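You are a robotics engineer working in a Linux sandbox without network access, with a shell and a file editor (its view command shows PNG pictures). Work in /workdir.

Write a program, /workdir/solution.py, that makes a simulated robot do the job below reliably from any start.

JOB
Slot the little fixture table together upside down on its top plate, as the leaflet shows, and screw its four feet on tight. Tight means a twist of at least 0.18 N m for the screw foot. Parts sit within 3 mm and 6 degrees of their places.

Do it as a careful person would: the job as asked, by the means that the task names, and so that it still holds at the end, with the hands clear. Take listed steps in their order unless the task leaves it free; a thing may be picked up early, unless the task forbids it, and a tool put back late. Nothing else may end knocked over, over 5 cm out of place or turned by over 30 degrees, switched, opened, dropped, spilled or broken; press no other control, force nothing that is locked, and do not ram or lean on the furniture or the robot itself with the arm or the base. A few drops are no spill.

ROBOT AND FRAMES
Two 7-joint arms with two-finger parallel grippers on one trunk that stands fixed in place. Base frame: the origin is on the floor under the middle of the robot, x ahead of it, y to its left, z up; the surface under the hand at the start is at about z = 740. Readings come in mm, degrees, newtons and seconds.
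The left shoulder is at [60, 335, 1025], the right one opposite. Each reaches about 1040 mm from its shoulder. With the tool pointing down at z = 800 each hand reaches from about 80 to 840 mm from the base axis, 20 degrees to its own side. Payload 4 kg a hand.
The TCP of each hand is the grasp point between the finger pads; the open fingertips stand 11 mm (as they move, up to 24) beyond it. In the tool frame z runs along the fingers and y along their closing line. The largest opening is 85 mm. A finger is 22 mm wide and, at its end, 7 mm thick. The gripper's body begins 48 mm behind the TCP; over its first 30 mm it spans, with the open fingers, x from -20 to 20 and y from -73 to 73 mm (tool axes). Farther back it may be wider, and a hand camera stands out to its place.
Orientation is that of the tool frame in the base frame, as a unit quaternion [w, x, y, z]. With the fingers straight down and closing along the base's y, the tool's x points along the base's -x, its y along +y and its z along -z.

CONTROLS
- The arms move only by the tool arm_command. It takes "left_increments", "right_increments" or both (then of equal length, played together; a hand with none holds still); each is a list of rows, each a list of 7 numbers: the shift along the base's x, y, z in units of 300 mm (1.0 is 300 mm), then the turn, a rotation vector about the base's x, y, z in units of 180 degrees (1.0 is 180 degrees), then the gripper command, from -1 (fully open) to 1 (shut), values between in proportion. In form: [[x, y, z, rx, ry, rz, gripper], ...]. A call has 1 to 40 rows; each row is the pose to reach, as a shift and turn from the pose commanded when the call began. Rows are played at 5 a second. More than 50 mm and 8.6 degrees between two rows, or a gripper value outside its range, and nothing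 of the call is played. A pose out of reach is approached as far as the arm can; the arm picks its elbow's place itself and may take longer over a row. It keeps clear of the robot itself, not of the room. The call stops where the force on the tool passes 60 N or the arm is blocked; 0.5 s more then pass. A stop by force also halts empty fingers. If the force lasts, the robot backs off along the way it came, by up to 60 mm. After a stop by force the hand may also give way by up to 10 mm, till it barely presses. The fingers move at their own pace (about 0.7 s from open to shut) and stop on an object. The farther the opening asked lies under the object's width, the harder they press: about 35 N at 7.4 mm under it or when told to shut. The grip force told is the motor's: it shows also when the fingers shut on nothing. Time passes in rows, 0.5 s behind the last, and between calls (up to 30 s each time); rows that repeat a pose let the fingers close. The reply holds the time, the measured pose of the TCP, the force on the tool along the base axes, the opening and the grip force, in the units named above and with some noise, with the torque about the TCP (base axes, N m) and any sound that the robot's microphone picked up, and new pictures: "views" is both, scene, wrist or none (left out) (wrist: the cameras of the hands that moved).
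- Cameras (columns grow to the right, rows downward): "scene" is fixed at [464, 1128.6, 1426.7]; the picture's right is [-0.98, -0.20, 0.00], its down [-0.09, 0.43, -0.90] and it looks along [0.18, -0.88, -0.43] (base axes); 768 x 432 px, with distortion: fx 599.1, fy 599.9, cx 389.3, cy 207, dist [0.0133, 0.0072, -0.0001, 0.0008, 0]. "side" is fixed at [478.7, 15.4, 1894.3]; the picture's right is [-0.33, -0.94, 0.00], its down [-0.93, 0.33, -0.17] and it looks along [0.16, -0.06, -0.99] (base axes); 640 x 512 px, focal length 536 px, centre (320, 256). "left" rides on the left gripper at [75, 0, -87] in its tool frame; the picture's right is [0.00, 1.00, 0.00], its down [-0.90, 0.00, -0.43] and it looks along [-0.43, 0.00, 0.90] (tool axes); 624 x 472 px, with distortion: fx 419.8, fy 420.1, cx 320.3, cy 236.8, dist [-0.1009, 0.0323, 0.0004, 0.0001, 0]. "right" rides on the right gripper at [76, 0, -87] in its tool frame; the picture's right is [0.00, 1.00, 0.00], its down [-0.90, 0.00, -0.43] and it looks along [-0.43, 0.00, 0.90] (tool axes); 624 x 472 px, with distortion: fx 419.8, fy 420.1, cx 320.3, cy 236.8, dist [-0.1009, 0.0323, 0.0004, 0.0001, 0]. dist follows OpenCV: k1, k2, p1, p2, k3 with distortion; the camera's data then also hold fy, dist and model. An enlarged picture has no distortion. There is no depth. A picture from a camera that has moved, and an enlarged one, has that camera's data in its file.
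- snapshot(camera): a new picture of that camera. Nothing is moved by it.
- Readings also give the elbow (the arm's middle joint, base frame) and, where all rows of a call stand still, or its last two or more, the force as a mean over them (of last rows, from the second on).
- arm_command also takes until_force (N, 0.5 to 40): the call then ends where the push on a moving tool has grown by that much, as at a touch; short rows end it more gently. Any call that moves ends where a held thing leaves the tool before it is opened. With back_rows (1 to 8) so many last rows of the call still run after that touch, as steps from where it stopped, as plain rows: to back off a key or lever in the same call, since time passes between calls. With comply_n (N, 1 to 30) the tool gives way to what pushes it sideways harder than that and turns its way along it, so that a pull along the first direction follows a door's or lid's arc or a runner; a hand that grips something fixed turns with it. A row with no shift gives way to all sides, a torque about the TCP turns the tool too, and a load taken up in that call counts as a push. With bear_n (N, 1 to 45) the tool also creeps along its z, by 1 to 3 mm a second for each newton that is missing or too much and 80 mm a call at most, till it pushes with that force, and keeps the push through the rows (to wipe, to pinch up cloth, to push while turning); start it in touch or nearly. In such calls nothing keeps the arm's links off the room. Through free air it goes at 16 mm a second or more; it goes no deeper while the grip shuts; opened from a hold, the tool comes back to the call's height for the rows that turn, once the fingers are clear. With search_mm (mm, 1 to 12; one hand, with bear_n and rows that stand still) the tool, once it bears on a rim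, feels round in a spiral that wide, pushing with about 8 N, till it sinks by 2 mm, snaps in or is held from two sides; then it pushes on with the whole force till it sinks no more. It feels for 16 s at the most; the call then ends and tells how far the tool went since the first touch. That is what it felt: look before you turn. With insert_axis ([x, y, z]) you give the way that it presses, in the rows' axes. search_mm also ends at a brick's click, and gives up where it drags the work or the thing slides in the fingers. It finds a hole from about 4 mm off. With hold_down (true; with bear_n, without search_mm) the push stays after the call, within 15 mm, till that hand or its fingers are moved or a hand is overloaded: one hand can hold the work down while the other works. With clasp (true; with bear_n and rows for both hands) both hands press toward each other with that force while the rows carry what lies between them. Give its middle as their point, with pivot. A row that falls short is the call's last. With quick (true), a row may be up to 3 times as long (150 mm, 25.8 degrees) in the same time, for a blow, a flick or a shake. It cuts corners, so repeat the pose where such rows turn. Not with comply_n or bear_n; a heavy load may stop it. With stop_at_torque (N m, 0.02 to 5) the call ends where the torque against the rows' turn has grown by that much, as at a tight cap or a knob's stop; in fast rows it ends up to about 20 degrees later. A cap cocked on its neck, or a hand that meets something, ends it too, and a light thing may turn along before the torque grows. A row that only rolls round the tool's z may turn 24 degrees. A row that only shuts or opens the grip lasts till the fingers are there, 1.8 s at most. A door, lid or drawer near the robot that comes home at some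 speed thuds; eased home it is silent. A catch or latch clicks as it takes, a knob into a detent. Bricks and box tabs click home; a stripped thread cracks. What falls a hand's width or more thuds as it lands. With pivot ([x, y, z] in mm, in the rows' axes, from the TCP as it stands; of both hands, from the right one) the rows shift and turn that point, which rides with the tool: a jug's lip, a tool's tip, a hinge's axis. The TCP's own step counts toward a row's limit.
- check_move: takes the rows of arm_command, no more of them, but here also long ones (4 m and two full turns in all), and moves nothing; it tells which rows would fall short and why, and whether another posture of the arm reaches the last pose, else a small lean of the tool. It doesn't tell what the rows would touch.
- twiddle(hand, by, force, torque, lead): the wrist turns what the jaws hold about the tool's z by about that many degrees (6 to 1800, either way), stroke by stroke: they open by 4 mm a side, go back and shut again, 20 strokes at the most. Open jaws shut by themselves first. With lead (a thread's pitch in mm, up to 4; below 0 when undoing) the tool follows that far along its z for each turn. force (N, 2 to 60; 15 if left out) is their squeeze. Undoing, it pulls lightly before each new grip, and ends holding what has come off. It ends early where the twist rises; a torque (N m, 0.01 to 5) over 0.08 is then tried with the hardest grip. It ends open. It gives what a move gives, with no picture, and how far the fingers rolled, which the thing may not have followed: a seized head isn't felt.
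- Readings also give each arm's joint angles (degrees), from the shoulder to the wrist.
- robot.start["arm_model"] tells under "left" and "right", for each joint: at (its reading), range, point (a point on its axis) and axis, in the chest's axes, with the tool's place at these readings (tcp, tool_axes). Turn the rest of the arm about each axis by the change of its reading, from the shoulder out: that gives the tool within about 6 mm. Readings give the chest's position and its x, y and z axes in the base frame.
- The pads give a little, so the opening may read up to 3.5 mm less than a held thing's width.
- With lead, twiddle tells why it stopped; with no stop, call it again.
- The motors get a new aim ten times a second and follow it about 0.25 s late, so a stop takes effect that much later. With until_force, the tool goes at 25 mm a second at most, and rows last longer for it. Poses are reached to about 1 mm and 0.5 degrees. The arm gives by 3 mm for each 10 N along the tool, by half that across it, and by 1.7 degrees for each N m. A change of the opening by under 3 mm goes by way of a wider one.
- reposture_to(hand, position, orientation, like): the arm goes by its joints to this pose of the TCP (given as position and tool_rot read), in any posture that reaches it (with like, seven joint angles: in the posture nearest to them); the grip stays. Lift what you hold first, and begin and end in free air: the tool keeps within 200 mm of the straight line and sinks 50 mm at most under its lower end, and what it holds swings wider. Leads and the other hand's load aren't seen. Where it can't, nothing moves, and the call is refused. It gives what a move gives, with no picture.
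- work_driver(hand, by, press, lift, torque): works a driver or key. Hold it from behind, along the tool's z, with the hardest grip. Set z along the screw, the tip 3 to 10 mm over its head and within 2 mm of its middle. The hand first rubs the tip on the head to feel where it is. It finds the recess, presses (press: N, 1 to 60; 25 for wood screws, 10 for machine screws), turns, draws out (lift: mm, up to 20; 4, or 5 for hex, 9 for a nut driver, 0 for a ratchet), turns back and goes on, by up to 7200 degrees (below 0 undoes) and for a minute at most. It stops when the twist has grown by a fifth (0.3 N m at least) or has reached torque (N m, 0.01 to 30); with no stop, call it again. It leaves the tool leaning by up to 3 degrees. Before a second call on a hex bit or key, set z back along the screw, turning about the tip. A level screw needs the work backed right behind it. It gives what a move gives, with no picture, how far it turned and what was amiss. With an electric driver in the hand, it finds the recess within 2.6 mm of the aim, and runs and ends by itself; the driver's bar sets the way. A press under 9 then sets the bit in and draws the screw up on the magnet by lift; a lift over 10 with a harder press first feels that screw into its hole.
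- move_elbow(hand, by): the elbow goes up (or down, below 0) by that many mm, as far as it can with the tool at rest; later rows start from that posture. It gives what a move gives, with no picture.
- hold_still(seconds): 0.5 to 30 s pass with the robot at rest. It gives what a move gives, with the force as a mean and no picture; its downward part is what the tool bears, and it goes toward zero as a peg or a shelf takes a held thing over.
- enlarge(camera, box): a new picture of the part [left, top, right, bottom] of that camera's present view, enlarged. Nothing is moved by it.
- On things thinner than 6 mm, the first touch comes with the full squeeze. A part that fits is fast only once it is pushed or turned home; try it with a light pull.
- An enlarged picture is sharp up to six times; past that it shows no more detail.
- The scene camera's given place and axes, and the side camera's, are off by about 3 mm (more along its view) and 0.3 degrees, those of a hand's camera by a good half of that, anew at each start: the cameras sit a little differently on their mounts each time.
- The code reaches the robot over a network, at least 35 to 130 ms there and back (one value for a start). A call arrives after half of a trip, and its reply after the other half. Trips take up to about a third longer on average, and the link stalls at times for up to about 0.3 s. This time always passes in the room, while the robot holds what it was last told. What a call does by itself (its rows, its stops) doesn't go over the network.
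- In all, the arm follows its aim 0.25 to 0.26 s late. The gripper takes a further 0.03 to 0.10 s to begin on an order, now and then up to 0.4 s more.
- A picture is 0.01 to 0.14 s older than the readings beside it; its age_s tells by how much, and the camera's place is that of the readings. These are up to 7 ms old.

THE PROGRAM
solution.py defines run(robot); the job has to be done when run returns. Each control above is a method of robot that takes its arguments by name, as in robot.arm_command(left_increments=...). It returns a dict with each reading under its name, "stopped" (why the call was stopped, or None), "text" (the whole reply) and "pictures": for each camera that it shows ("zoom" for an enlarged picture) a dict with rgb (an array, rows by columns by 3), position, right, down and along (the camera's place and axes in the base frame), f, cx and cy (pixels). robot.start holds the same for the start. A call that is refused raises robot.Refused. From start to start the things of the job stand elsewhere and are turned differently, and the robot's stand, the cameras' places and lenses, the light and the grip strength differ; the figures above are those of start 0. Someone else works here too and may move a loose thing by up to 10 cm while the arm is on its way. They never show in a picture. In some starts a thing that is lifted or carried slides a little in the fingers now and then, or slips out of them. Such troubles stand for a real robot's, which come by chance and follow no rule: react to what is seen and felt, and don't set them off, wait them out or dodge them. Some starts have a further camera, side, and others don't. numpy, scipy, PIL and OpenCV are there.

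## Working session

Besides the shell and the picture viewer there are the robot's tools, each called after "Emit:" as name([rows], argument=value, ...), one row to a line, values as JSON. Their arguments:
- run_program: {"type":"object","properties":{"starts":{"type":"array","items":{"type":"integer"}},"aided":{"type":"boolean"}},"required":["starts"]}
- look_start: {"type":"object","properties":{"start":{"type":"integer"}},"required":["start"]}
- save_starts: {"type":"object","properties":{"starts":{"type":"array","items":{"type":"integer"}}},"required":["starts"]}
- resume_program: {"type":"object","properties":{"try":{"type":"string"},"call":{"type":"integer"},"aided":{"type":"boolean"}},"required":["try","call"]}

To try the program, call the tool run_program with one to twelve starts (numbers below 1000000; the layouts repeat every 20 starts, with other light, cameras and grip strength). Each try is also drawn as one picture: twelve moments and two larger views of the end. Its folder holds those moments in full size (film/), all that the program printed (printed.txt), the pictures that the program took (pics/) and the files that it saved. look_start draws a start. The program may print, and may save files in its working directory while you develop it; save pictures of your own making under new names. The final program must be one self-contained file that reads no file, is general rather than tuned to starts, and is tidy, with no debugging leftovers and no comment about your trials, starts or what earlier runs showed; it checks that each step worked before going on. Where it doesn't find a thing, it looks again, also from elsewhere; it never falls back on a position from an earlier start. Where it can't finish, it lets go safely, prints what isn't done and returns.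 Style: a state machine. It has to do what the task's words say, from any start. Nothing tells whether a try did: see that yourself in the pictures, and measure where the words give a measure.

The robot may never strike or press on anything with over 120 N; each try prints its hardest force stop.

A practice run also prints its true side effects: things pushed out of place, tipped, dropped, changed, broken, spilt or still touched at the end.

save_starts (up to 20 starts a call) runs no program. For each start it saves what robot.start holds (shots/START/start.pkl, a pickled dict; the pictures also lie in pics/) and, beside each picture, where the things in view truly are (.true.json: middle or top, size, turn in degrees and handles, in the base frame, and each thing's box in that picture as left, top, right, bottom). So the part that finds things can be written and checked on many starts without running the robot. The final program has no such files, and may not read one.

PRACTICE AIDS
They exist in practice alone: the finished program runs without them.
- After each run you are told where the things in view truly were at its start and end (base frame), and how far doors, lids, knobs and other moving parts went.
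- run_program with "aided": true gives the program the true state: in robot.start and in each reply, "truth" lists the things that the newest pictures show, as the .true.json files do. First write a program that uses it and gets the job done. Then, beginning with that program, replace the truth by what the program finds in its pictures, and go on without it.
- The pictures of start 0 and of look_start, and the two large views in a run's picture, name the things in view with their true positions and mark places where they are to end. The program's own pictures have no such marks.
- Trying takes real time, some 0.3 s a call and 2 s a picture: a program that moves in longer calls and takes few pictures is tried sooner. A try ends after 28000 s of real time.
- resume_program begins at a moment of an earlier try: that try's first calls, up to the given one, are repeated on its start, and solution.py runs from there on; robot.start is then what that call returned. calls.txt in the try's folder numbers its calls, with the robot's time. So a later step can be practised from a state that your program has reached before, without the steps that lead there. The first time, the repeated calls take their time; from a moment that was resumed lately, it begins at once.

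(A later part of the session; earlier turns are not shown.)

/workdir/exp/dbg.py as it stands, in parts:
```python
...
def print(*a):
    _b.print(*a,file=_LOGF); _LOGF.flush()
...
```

View /workdir/v/a.png

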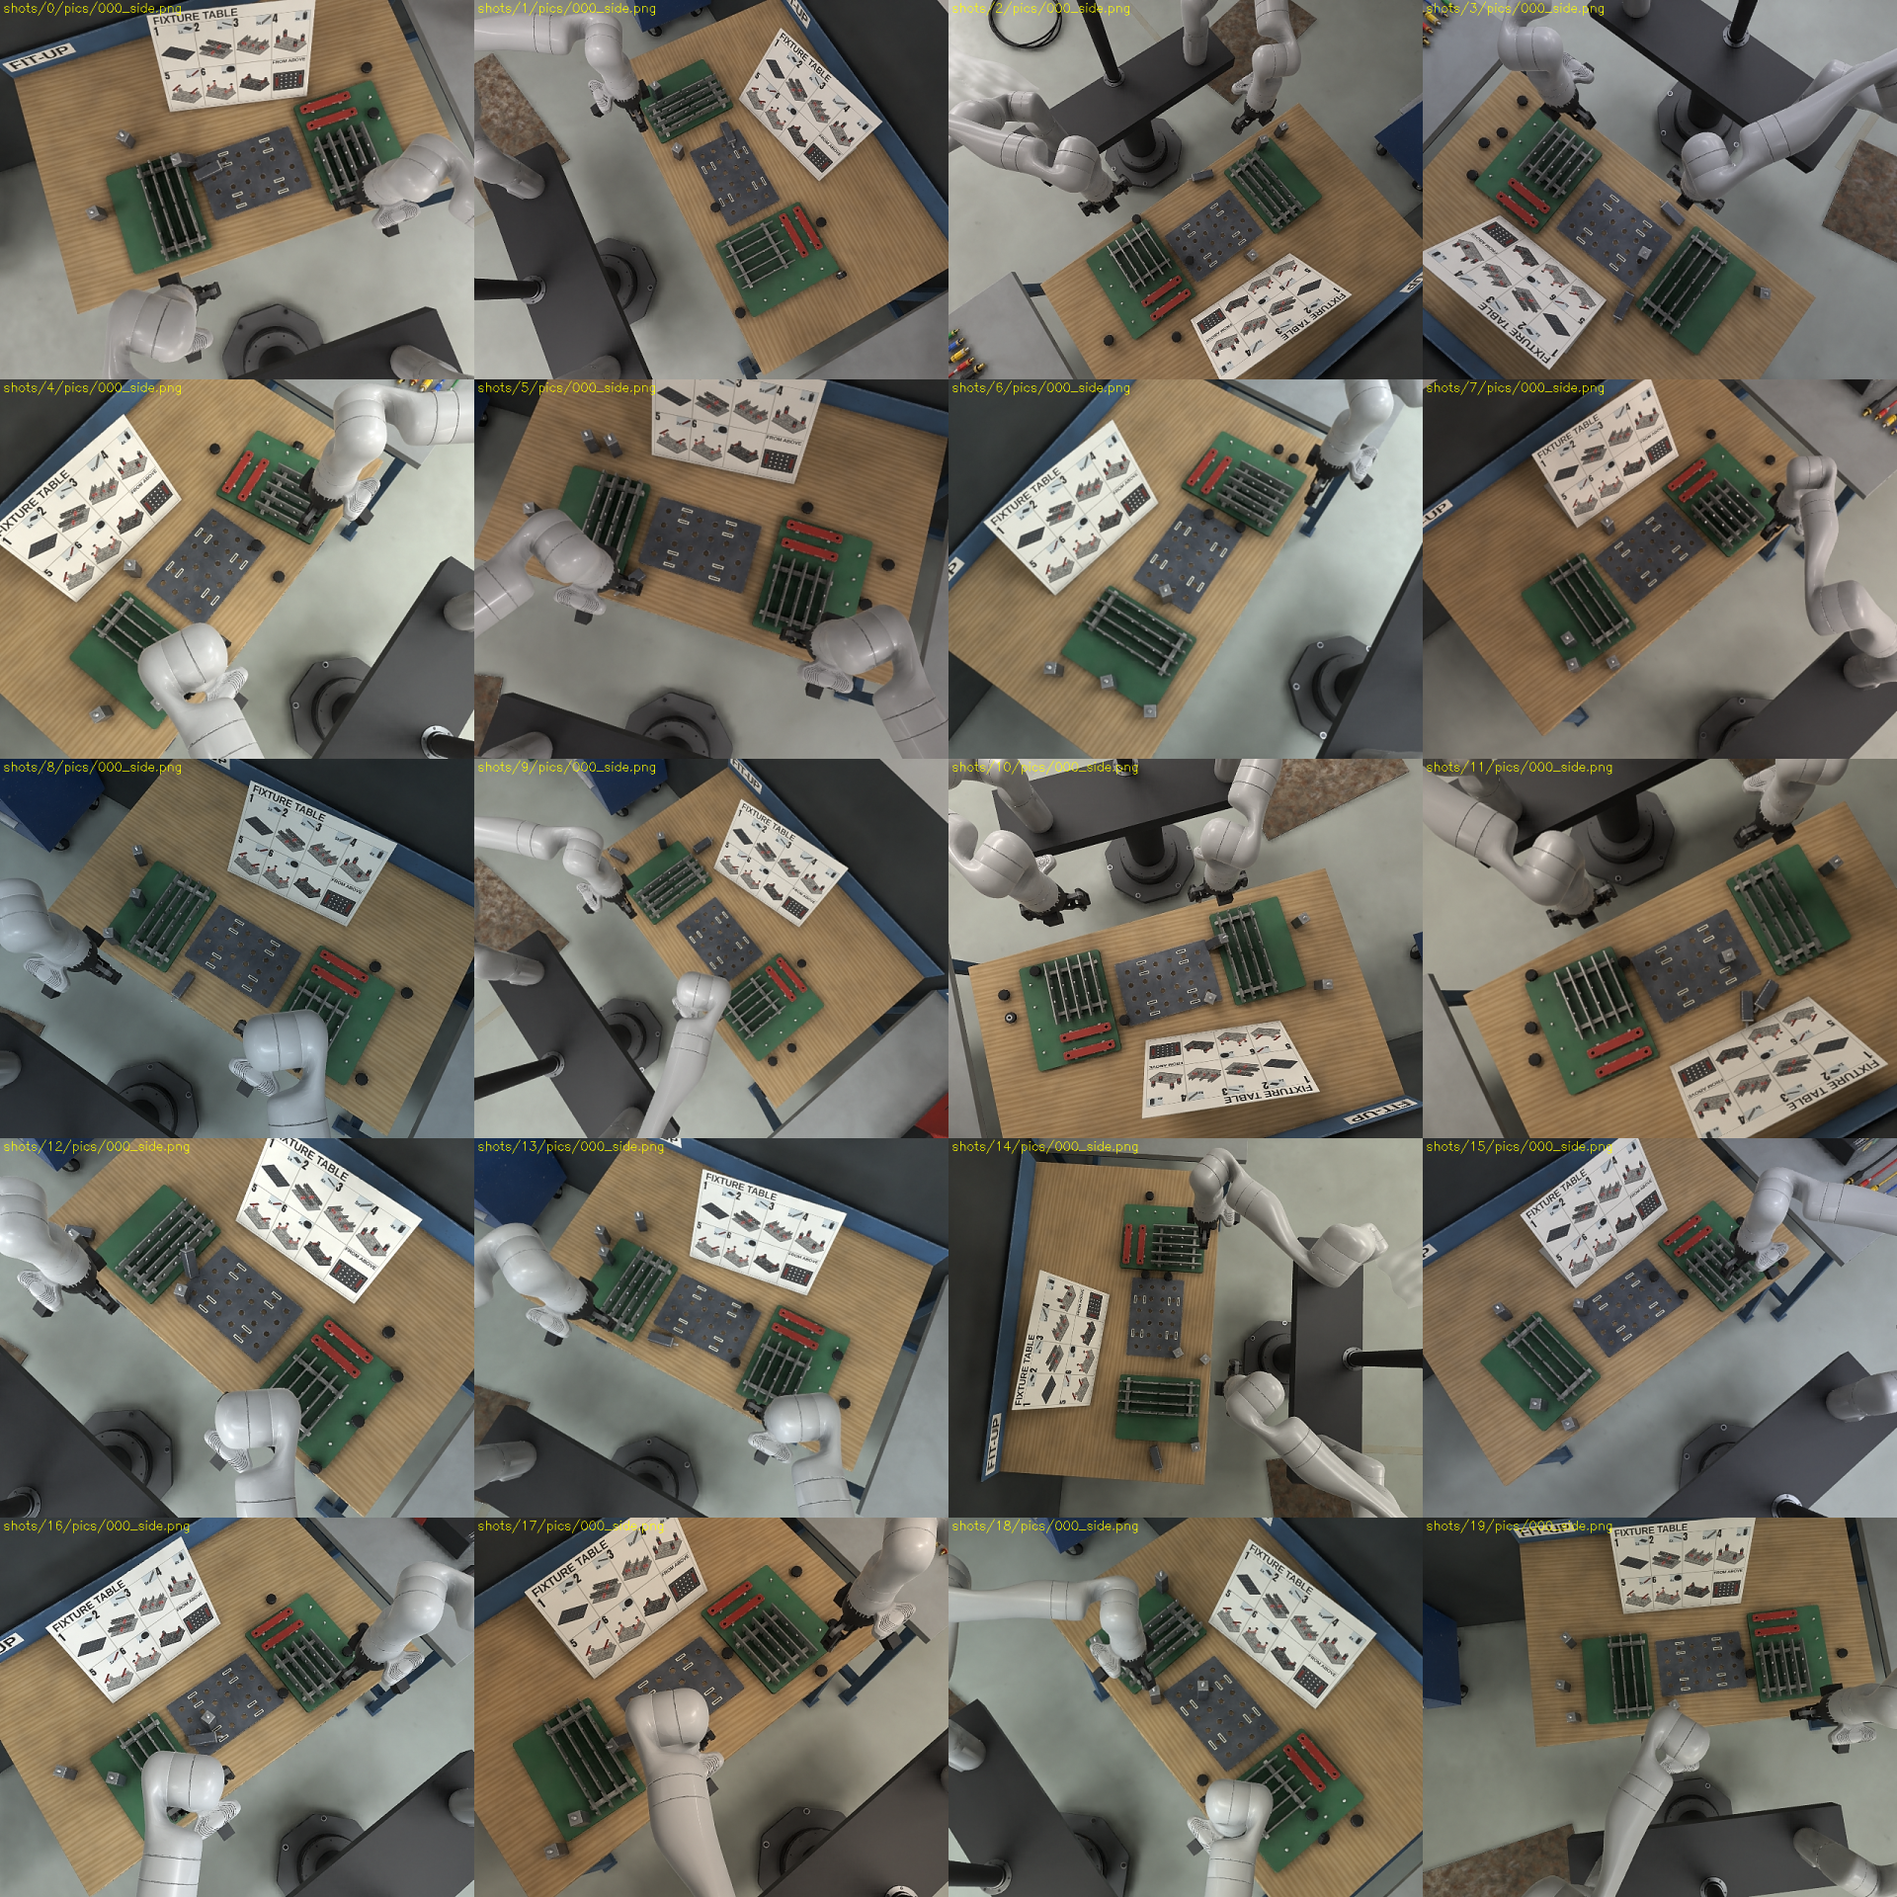

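```bash
cd /workdir && grep -v "off \[" runs/018_start5/log.txt | grep -v picture | cut -c1-230 | sed -n '12,70p'; grep -h "out of reach\|fell short\|falls short" runs/*/log.txt | cut -c1-520 | head -3; python3 -c "
import cv2,glob
print([cv2.imread(f).shape for f in sorted(glob.glob('runs/018_start5/p*.jpg'))])"
```

```text
watch [-0.81  0.47  0.34] 0.8833333333333333 359.09964130176337 37.196094494617306 59.23047318190588 162
   #15 l t451/338 n=13 [564.4, 23.2, 956.6] F [0.1, 0.8, 0.3] T [-0.01, 0.01, 0.01] w 84.9 0.1
   #18 r t453/341 until_force=5 n=10 [667.8, -24.9, 878.9] F [-0.2, -0.2, 0.3] T [-0.02, -0.02, -0.05] w 33.5 35.4 stopped in row 7 (right hand): touch
ERR [-0.21  0.67  0.02 -0.03 -0.05  0.3 ] [ 14.   71.3 -66.1  33.4  60.3  93.8 126.5]
   #19 r t459/352 stop_at_torque=0.12 n=15 [668.5, -25.1, 874.2] F [1.1, -1.6, -2.0] T [-0.21, -0.19, -0.01] w 33.5 34.9
[  39.2   65.5   48.9   36.5  -42.3   88.9 -122. ]
   #21 r t460/354 n=2 [668.0, -25.3, 874.7] F [0.3, 0.7, -0.2] T [0.03, 0.01, -0.04] w 44.7 0.0
   #22 r t465/357 n=12 [668.1, -24.8, 874.6] F [-0.4, 0.8, -1.0] T [0.03, -0.02, -0.03] w 44.7 0.1
   #23 r t466/359 n=2 [668.2, -25.2, 874.5] F [0.9, -1.0, 1.0] T [-0.07, -0.04, -0.02] w 32.9 35.4
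   #24 r t472/369 stop_at_torque=0.12 n=15 [668.5, -25.0, 873.6] F [1.8, -0.5, -0.2] T [-0.02, -0.2, 0.03] w 32.9 36.0
[  38.7   65.2   46.7   36.4  -40.5   88.5 -122.4]
   #26 r t473/371 n=2 [667.5, -25.7, 873.7] F [-0.4, 0.2, 0.3] T [0.02, 0.01, 0.03] w 44.2 0.0
   #27 r t478/374 n=12 [667.8, -24.9, 873.2] F [0.2, 1.4, 0.2] T [0.0, -0.05, 0.05] w 44.2 0.1
   #28 r t479/375 n=2 [668.1, -25.5, 874.2] F [-0.4, -0.5, 0.9] T [-0.06, -0.01, 0.0] w 34.0 35.8
   #29 r t484/385 stop_at_torque=0.12 n=15 [668.5, -25.4, 873.1] F [0.9, -0.5, 1.3] T [-0.06, -0.22, -0.03] w 33.8 36.3
[  38.7   65.2   47.    36.7  -40.8   88.4 -122.2]
   #31 r t486/387 n=2 [668.3, -25.1, 872.9] F [-0.1, 0.6, -0.3] T [-0.02, -0.02, 0.04] w 44.6 0.1
   #32 r t491/391 n=12 [668.0, -25.0, 872.9] F [0.3, 0.0, 0.2] T [-0.01, 0.02, 0.03] w 44.6 0.1
   #33 r t492/392 n=2 [667.8, -25.0, 872.9] F [0.4, -1.5, -0.3] T [-0.04, 0.0, -0.01] w 33.5 35.9
   #34 r t498/401 stop_at_torque=0.12 n=15 [668.4, -25.2, 872.2] F [1.4, -1.3, -0.3] T [-0.07, -0.19, 0.02] w 33.5 36.1
[  38.7   65.5   47.3   36.2  -41.1   88.8 -122.6]
   #35 r t499/403 n=2 [667.6, -24.8, 872.4] F [0.1, 0.1, -0.1] T [0.02, 0.02, 0.03] w 44.6 0.1
   #36 r t504/406 n=12 [668.1, -25.3, 871.2] F [0.2, 0.7, -0.7] T [-0.03, 0.03, -0.02] w 44.6 0.1
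   #37 r t505/407 n=2 [667.6, -25.2, 871.9] F [0.1, -0.5, 1.5] T [-0.02, -0.02, 0.01] w 32.6 36.1
   #38 r t510/417 stop_at_torque=0.12 n=15 [668.7, -24.4, 871.3] F [1.6, -0.2, 0.3] T [-0.03, -0.16, -0.01] w 32.6 35.4
[  40.2   66.9   54.8   36.4  -47.9   90.4 -120.3]
   #39 r t511/418 n=2 [667.9, -25.6, 870.8] F [1.0, -0.4, 0.4] T [-0.05, 0.01, 0.01] w 43.5 0.1
   #40 r t517/421 n=12 [668.1, -25.5, 870.1] F [-0.4, 0.0, 0.2] T [0.0, -0.02, 0.01] w 43.5 0.1
   #41 r t518/422 n=2 [668.0, -25.2, 870.7] F [0.5, -0.7, 0.0] T [-0.01, -0.01, 0.02] w 33.6 36.2
   #42 r t523/432 stop_at_torque=0.12 n=15 [668.5, -24.9, 870.0] F [1.5, -1.6, -0.1] T [-0.09, -0.18, 0.03] w 33.6 35.6
[  39.4   65.9   49.5   36.8  -43.    88.8 -121.6]
   #43 r t524/433 n=2 [667.6, -24.8, 869.8] F [0.2, -0.9, -0.7] T [0.0, 0.0, 0.02] w 44.3 0.0
   #44 r t530/436 n=12 [668.2, -25.5, 869.3] F [-0.1, 0.7, 0.1] T [0.01, 0.02, 0.02] w 44.3 0.0
   #45 r t531/437 n=2 [668.2, -25.3, 869.5] F [0.5, 0.2, -0.8] T [0.01, 0.02, -0.01] w 33.8 35.8
   #46 r t536/447 stop_at_torque=0.12 n=15 [668.2, -24.9, 868.7] F [1.7, -0.5, 0.1] T [-0.12, -0.18, -0.03] w 33.8 36.3
[  39.5   65.9   49.8   37.1  -43.4   88.6 -121.2]
   #47 r t537/448 n=2 [667.7, -25.4, 868.5] F [0.5, -0.3, 0.0] T [0.01, 0.03, -0.02] w 44.4 0.1
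   #48 r t542/451 n=12 [668.0, -25.0, 868.6] F [0.9, 0.0, 1.2] T [0.0, 0.04, 0.0] w 44.4 0.2
   #49 r t544/452 n=2 [668.1, -25.2, 868.5] F [-0.1, -0.5, 0.0] T [0.0, 0.03, 0.03] w 32.9 36.0
   #50 r t549/465 stop_at_torque=0.12 n=15 [668.6, -24.8, 867.6] F [1.4, -1.5, 0.4] T [-0.05, -0.23, 0.03] w 32.9 35.9
[  39.8   66.3   51.7   37.1  -45.1   89.  -121. ]
   #51 r t550/466 n=2 [667.6, -25.6, 867.7] F [0.3, 0.6, -1.1] T [0.0, 0.01, -0.03] w 44.3 0.1
   #52 r t555/470 n=12 [667.8, -25.4, 867.4] F [-0.8, 1.0, -0.4] T [-0.01, -0.01, 0.05] w 44.3 0.1
   #53 r t556/471 n=2 [668.2, -25.5, 867.6] F [-0.7, -0.3, 1.0] T [0.03, 0.0, 0.02] w 33.5 35.3
   #54 r t558/473 stop_at_torque=0.12 n=15 [667.7, -24.7, 867.7] F [-1.5, 0.8, -0.2] T [0.05, -0.03, -0.07] w 33.5 34.6 stopped in row 3 (right hand): the torque grew by the amount asked; the commanded pose is now the measured one
[ 15.8  67.6 -46.4  35.   41.9  87.4 125.9]
   #56 r t559/476 n=3 [668.8, -25.3, 867.5] F [0.3, 0.4, -0.5] T [0.09, 0.03, 0.0] w 32.9 34.7
   #57 r t560/478 n=3 [668.8, -25.5, 867.5] F [-0.8, 0.4, -0.6] T [-0.02, 0.02, 0.12] w 32.9 34.1
   #58 r t561/480 n=3 [668.7, -25.4, 867.5] F [0.1, 0.1, -0.4] T [0.02, 0.03, 0.19] w 33.1 33.7
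   #59 r t562/483 n=3 [668.6, -25.2, 867.5] F [0.0, -0.1, 0.2] T [0.07, 0.04, 0.11] w 33.1 33.4
   #60 r t563/486 n=3 [668.6, -25.4, 867.6] F [0.3, 0.0, -0.2] T [0.02, 0.02, 0.2] w 33.1 33.5
   #61 r t564/489 n=3 [668.4, -25.4, 867.6] F [1.3, -0.5, 0.1] T [0.0, -0.01, 0.4] w 33.1 33.6
   #63 r t566/491 n=2 [668.5, -25.4, 867.6] F [-0.7, 0.8, 0.1] T [0.03, 0.0, -0.01] w 49.9 0.1
   #64 r t567/492 n=3 [668.4, -25.3, 928.9] F [0.2, 0.6, 0.0] T [0.0, 0.0, 0.0] w 49.9 0.1
   #196 r t402/330 n=15 [765.3, -200.8, 887.8] F [-0.4, -1.4, 1.2] T [0.01, 0.0, 0.0] w 42.1 0.1 right hand out of reach, approached as far as the arm can: row 14 (row 14: joint 4 at its end (1 is at the shoulder); short by 4.0 mm and 3.0 degrees)
   #200 r t409/335 n=8 [763.9, -202.6, 894.9] F [0.0, -0.5, -1.7] T [0.02, 0.01, -0.04] w 23.9 36.0 right hand out of reach, approached as far as the arm can: row 6 (row 6: joint 4 at its end (1 is at the shoulder); short by 11.0 mm and 0.0 degrees)
[(471, 624, 3), (471, 624, 3), (471, 624, 3), (471, 624, 3), (471, 624, 3), (471, 624, 3), (471, 624, 3), (471, 624, 3), (471, 624, 3)]
```

```bash
cd /workdir && grep -h -A2 "search_mm" runs/017_start5/log.txt runs/015_start9/log.txt runs/016_start9/log.txt | grep -v "off \["| cut -c1-400; grep -h "watched\|^held\|^ERR" runs/017_start5/log.txt | cut -c1-90
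```

```text
   #66 l t150/114 bear_n=12 search_mm=3 n=2 [687.5, 85.3, 787.2] F [-0.5, -0.4, 4.8] T [-0.05, 0.05, 0.01] w 4.2 32.4 the left tool went since the first touch: [-0.1, 3.6, -1.1]
ERR [ 0.84  2.89  5.71 -0.08  0.26 -0.71]
--
   #129 r t264/220 bear_n=12 search_mm=3 n=2 [603.0, -44.6, 785.0] F [-0.1, -0.5, 0.2] T [0.01, 0.01, 0.06] w 4.2 33.0 the right tool went since the first touch: [-2.6, -1.8, -0.2] stopped in row 2 (right hand): it sank and bears again, or is held from two sides; the commanded pose is now the measured one
ERR [-2.05 -1.64  2.92  0.46 -0.72 -0.15]
--
   #144 r t293/251 bear_n=12 search_mm=3 n=2 [592.6, -10.1, 783.8] F [0.1, 0.0, 1.1] T [-0.02, 0.0, 0.04] w 4.3 33.0 the right tool went since the first touch: [-1.4, -1.2, -0.2] stopped in row 2 (right hand): it sank and bears again, or is held from two sides; the commanded pose is now the measured one
ERR [-0.67 -0.8   1.82  0.57  0.02 -0.21]
--
   #165 l t335/286 bear_n=12 search_mm=3 n=2 [668.1, -27.1, 818.2] F [0.2, -0.5, 0.2] T [0.02, -0.03, -0.01] w 29.7 35.4 the left tool went since the first touch: [-0.8, -1.5, -39.9] stopped in row 2 (left hand): it sank and bears again, or is held from two sides; the commanded pose is now the measured one
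ERR [-0.82 -2.21  0.9   0.06 -0.8  -0.19]
--
   #18 l t121/72 bear_n=8 search_mm=3 n=2 [672.0, -5.8, 785.0] F [0.0, -0.7, -1.7] T [-0.02, -0.01, 0.0] w 4.2 19.4 the left tool went since the first touch: [-1.3, 4.2, -5.8] stopped in row 2 (left hand): it sank and bears again, or is held from two sides; the commanded pose is now the measured one
ERR [-0.18  5.22  1.25 -0.92 -0.44  0.08]
--
   #45 l t169/121 bear_n=8 search_mm=3 n=2 [542.6, -6.4, 785.0] F [0.3, -1.3, -1.4] T [-0.02, -0.05, 0.01] w 3.9 18.9 the left tool went since the first touch: [-0.6, 3.6, -5.6] stopped in row 2 (left hand): it sank and bears again, or is held from two sides; the commanded pose is now the measured one
ERR [-0.17  3.02  3.11 -0.   -0.26 -0.3 ]
--
   #35 r t270/202 bear_n=12 search_mm=3 n=2 [589.8, -141.2, 783.9] F [-3.1, 1.6, 6.6] T [0.07, 0.11, 0.25] w 4.0 18.8 the right tool went since the first touch: [1.2, -0.4, -6.2]
ERR [ 1.15 -0.31  2.12  0.24  1.88  0.83]
--
   #50 r t309/263 bear_n=12 search_mm=3 n=2 [585.8, -103.8, 785.7] F [-3.9, -5.5, 7.4] T [-0.05, -0.1, -0.37] w 4.1 18.7 the right tool went since the first touch: [-2.4, 2.3, -1.0]
ERR [-1.99  2.26  3.13 -0.69 -0.96 -0.34]
--
   #65 r t349/324 bear_n=12 search_mm=3 n=2 [586.4, -6.4, 783.8] F [2.4, -8.2, 5.9] T [-0.1, 0.01, -0.43] w 4.5 19.5 the right tool went since the first touch: [-2.7, 2.9, -1.1]
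ERR [-3.11  2.2   1.87 -0.58 -0.53  0.63]
--
   #80 r t390/394 bear_n=12 search_mm=3 n=2 [590.3, 93.4, 784.6] F [-0.8, -2.3, 6.7] T [-0.07, -0.06, -0.13] w 4.1 19.1 the right tool went since the first touch: [-2.2, 3.4, -1.1]
ERR [-1.73  4.02  2.3   0.1  -0.5  -2.42]
--
   #95 r t433/461 bear_n=12 search_mm=3 n=2 [593.1, 124.2, 782.6] F [-3.3, 5.7, 5.2] T [0.04, 0.16, 0.34] w 4.2 19.2 the right tool went since the first touch: [-0.3, 1.5, -2.4]
ERR [-0.14  0.16  1.41  0.46 -0.15 -1.5 ]
ERR [-0.04 -0.09  4.37  0.07 -0.18  0.22]
watched [-7.92 -0.   -0.26 -0.   -0.04  0.  ] 0.34993824
held [ 0.    0.08 -0.    0.    0.   -0.  ] 0.92628163
ERR [ 1.54 -0.81  6.81 -0.08 -0.23  0.02]
ERR [ 0.84  2.89  5.71 -0.08  0.26 -0.71]
watched [ 4.98 -0.    0.09 -0.    0.1   0.  ] 0.71886986
held [ 0.    0.    0.   -0.   -0.   -0.02] 0.9512612
ERR [ 0.05  0.24  1.16 -0.04  0.09 -0.17]
watched [ 7.79 -0.    0.12  0.    0.4  -0.  ] 0.79586136
held [-0.    0.03 -0.   -0.    0.   -0.6 ] 0.9649208
ERR [ 0.16 -1.07  1.15 -0.11  0.12 -0.05]
watched [ 3.23  0.   -0.48 -0.   -0.53 -0.  ] 0.7447946
held [ 0.   0.1 -0.   0.   0.  -0.4] 0.9487531
ERR [-0.57  0.45  1.45 -0.03  0.09  0.13]
watched [-0.44  0.    0.21 -0.   -0.08  0.  ] 0.89388806
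held [ 0.   -0.01 -0.   -0.    0.    0.05] 0.89200836
ERR [ 0.45  0.16  2.92 -0.11 -0.27 -0.04]
ERR [-2.05 -1.64  2.92  0.46 -0.72 -0.15]
watched [ 9.89  0.    0.74 -0.   -0.13 -0.  ] 0.9284965
held [ 0.   -0.07 -0.   -0.    0.   -0.15] 0.96783835
ERR [ 0.93  0.6   2.22 -0.   -0.33  0.14]
ERR [-0.67 -0.8   1.82  0.57  0.02 -0.21]
watched [2.94 0.   0.17 0.   1.67 0.  ] 0.6281719
ERR [-0.02 -0.51 41.    0.41  0.24  0.26]
ERR [-0.82 -2.21  0.9   0.06 -0.8  -0.19]
watched [ 0.24  0.   -0.07  0.   -0.14  0.  ] 0.709328
watched [ 2.64  0.    0.65 -0.    1.44  0.  ] 0.6218328
ERR [ 0.69  0.06  0.63  0.04 -0.03  0.13]
watched [ 1.07  0.   -1.18 -0.    1.58 -0.  ] 0.7062497
watched [-0.29  0.   -2.02  0.    0.46  0.  ] 0.93301535
ERR [-0.85 -0.08  0.96 -0.19 -0.13 -0.5 ]
watched [-0.16  0.   -0.05  0.    0.23  0.  ] 0.91035265
watched [ 0.82  0.   -0.18 -0.   -1.91 -0.  ] 0.7922055
ERR [ 0.51  0.78  1.04  0.11  0.07 -0.1 ]
watched [ 0.13  0.   -0.38 -0.   -2.17 -0.  ] 0.7971477
```

```bash
cd /workdir && sed -n '1,26p' runs/018_start5/log.txt | cut -c1-200; grep -n "ERR\|watched" -B3 runs/017_start5/log.txt | tail -22 | cut -c1-220; ls runs/018_start5; grep -h "left the tool" runs/*/log.txt | cut -c1-420
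```

```text
   #3 r t428/320 n=12 [419.7, -430.3, 1001.1] F [-0.9, -0.1, 0.3] T [0.0, -0.01, -0.03] w 45.4 0.2
        off [-0.3  -0.3   1.1   0.23  0.   -0.46]
   #4 r t430/321 n=7 [621.0, -400.2, 844.6] F [-0.8, -0.7, -1.5] T [0.01, -0.01, -0.02] w 45.4 0.1
        off [ 0.2   0.09 -0.43 -0.24  0.02  0.04]
   #5 r picture
   #6 r t432/323 n=7 [655.6, -339.7, 845.5] F [0.1, 0.6, -0.8] T [-0.04, -0.06, 0.06] w 45.4 0.1
        off [-0.33 -0.26 -0.51 -0.23  0.19  0.32]
   #7 r picture
[667.9 -386.5 749.0 | yaw 0.60 z [-0.0, -0.0, 1.0]] 0.7703136
   #8 r t434/325 n=7 [668.7, -386.8, 875.3] F [0.2, 0.6, 0.0] T [0.01, 0.0, 0.0] w 55.2 0.1
        off [ 0.82 -0.35  0.3  -0.23  0.11  0.2 ]
   #9 r t436/326 n=5 [668.4, -387.2, 814.8] F [0.8, 0.2, -0.4] T [0.03, -0.03, -0.02] w 55.2 0.0
        off [ 0.52 -0.75 -0.2  -0.23  0.11  0.2 ]
   #10 r t437/327 n=6 [667.9, -384.6, 770.8] F [-3.0, 1.4, 9.6] T [0.37, 0.12, 0.1] w 56.1 3.1
        off [ 0.02  1.85  5.8   0.46 -0.34  0.43]
   #11 r t439/328 n=2 [669.4, -384.2, 775.0] F [-3.5, 1.1, 15.0] T [0.32, 0.12, 0.08] w 33.5 35.7
        off [ 1.52  2.25 10.    0.57 -0.23  0.31]
   #12 r t440/330 n=5 [667.8, -385.7, 914.8] F [-0.8, -0.2, -0.2] T [0.01, 0.01, 0.0] w 33.5 35.7
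        off [-0.08  0.75 -0.2   0.   -0.23  0.09]
   #13 r t446/334 n=26 [666.8, -25.4, 927.8] F [-0.3, 0.1, -0.7] T [0.02, 0.0, 0.0] w 33.5 36.0
        off [-1.21  0.17 -1.08 -0.03 -0.05 -0.17]
   #14 r t448/336 n=6 [667.5, -26.1, 888.0] F [0.0, -0.1, -0.5] T [0.01, 0.01, -0.02] w 33.5 35.2
        off [-0.51 -0.53 -0.88 -0.03 -0.05 -0.17]
watch [-0.81  0.47  0.34] 0.8833333333333333 359.09964130176337 37.196094494617306 59.23047318190588 162
   #15 l t451/338 n=13 [564.4, 23.2, 956.6] F [0.1, 0.8, 0.3] T [-0.01, 0.01, 0.01] w 84.9 0.1
        off [-0.85  0.78 -0.05 -0.23  0.03 -0.02]
440-        off [ 1.77 -0.18 -0.06  0.24  0.08  0.2 ]
441-   #204 l picture
442:watched [-0.29  0.   -2.02  0.    0.46  0.  ] 0.93301535
--
445-   #206 r picture
446-   #207 r t422/353 until_force=8 n=12 [605.5, -25.5, 843.5] F [-0.8, -0.6, 0.4] T [-0.03, 0.01, 0.03] w 23.9 35.7 stopped in row 10 (right hand): touch
447-        off [-0.67 -0.06 -0.02 -0.15 -0.19 -0.43]
448:ERR [-0.85 -0.08  0.96 -0.19 -0.13 -0.5 ]
449-   #208 l picture
450:watched [-0.16  0.   -0.05  0.    0.23  0.  ] 0.91035265
--
479-   #223 l t449/373 n=13 [567.7, 23.6, 954.9] F [1.1, 0.9, 0.4] T [-0.03, -0.03, -0.01] w 85.1 0.0
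480-        off [ 0.52 -0.47 -0.59 -0.07  0.36 -0.1 ]
481-   #224 l picture
482:watched [ 0.82  0.   -0.18 -0.   -1.91 -0.  ] 0.7922055
--
485-   #226 r picture
486-   #227 r t452/377 until_force=8 n=7 [671.4, -24.5, 878.6] F [-0.9, -0.7, 7.0] T [-0.05, 0.02, -0.03] w 34.3 35.6
487-        off [ 0.51  0.78  6.04  0.11  0.07 -0.1 ]
488:ERR [ 0.51  0.78  1.04  0.11  0.07 -0.1 ]
489-   #228 l picture
490:watched [ 0.13  0.   -0.38 -0.   -2.17 -0.  ] 0.7971477
calls.txt
film
film.png
log.txt
meta.pkl
o.jpg
p16.jpg
p17.jpg
p20.jpg
p25.jpg
p30.jpg
p5.jpg
p55.jpg
p62.jpg
p7.jpg
pics
printed.txt
solution.py
t.jpg
t0.jpg
t1.jpg
t2.jpg
t8.jpg
tz.jpg
   #10 r t54/19 n=6 [691.6, -11.9, 788.9] F [3.5, 2.1, 7.5] T [-0.08, 0.49, -0.03] w 69.0 0.3 stopped in row 4 (right hand): the held thing left the tool; the commanded pose is now the measured one
   #54 l t184/134 n=14 [602.8, 165.2, 883.6] F [-1.2, -2.7, -0.5] T [0.36, -0.07, 0.01] w 0.0 18.2 stopped in row 8 (left hand): the held thing left the tool; the commanded pose is now the measured one
   #8 l t210/121 n=15 [592.5, 148.7, 855.8] F [-0.5, -0.6, 0.2] T [0.13, -0.05, 0.02] w 0.0 18.0 stopped in row 9 (left hand): the held thing left the tool; the commanded pose is now the measured one
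```

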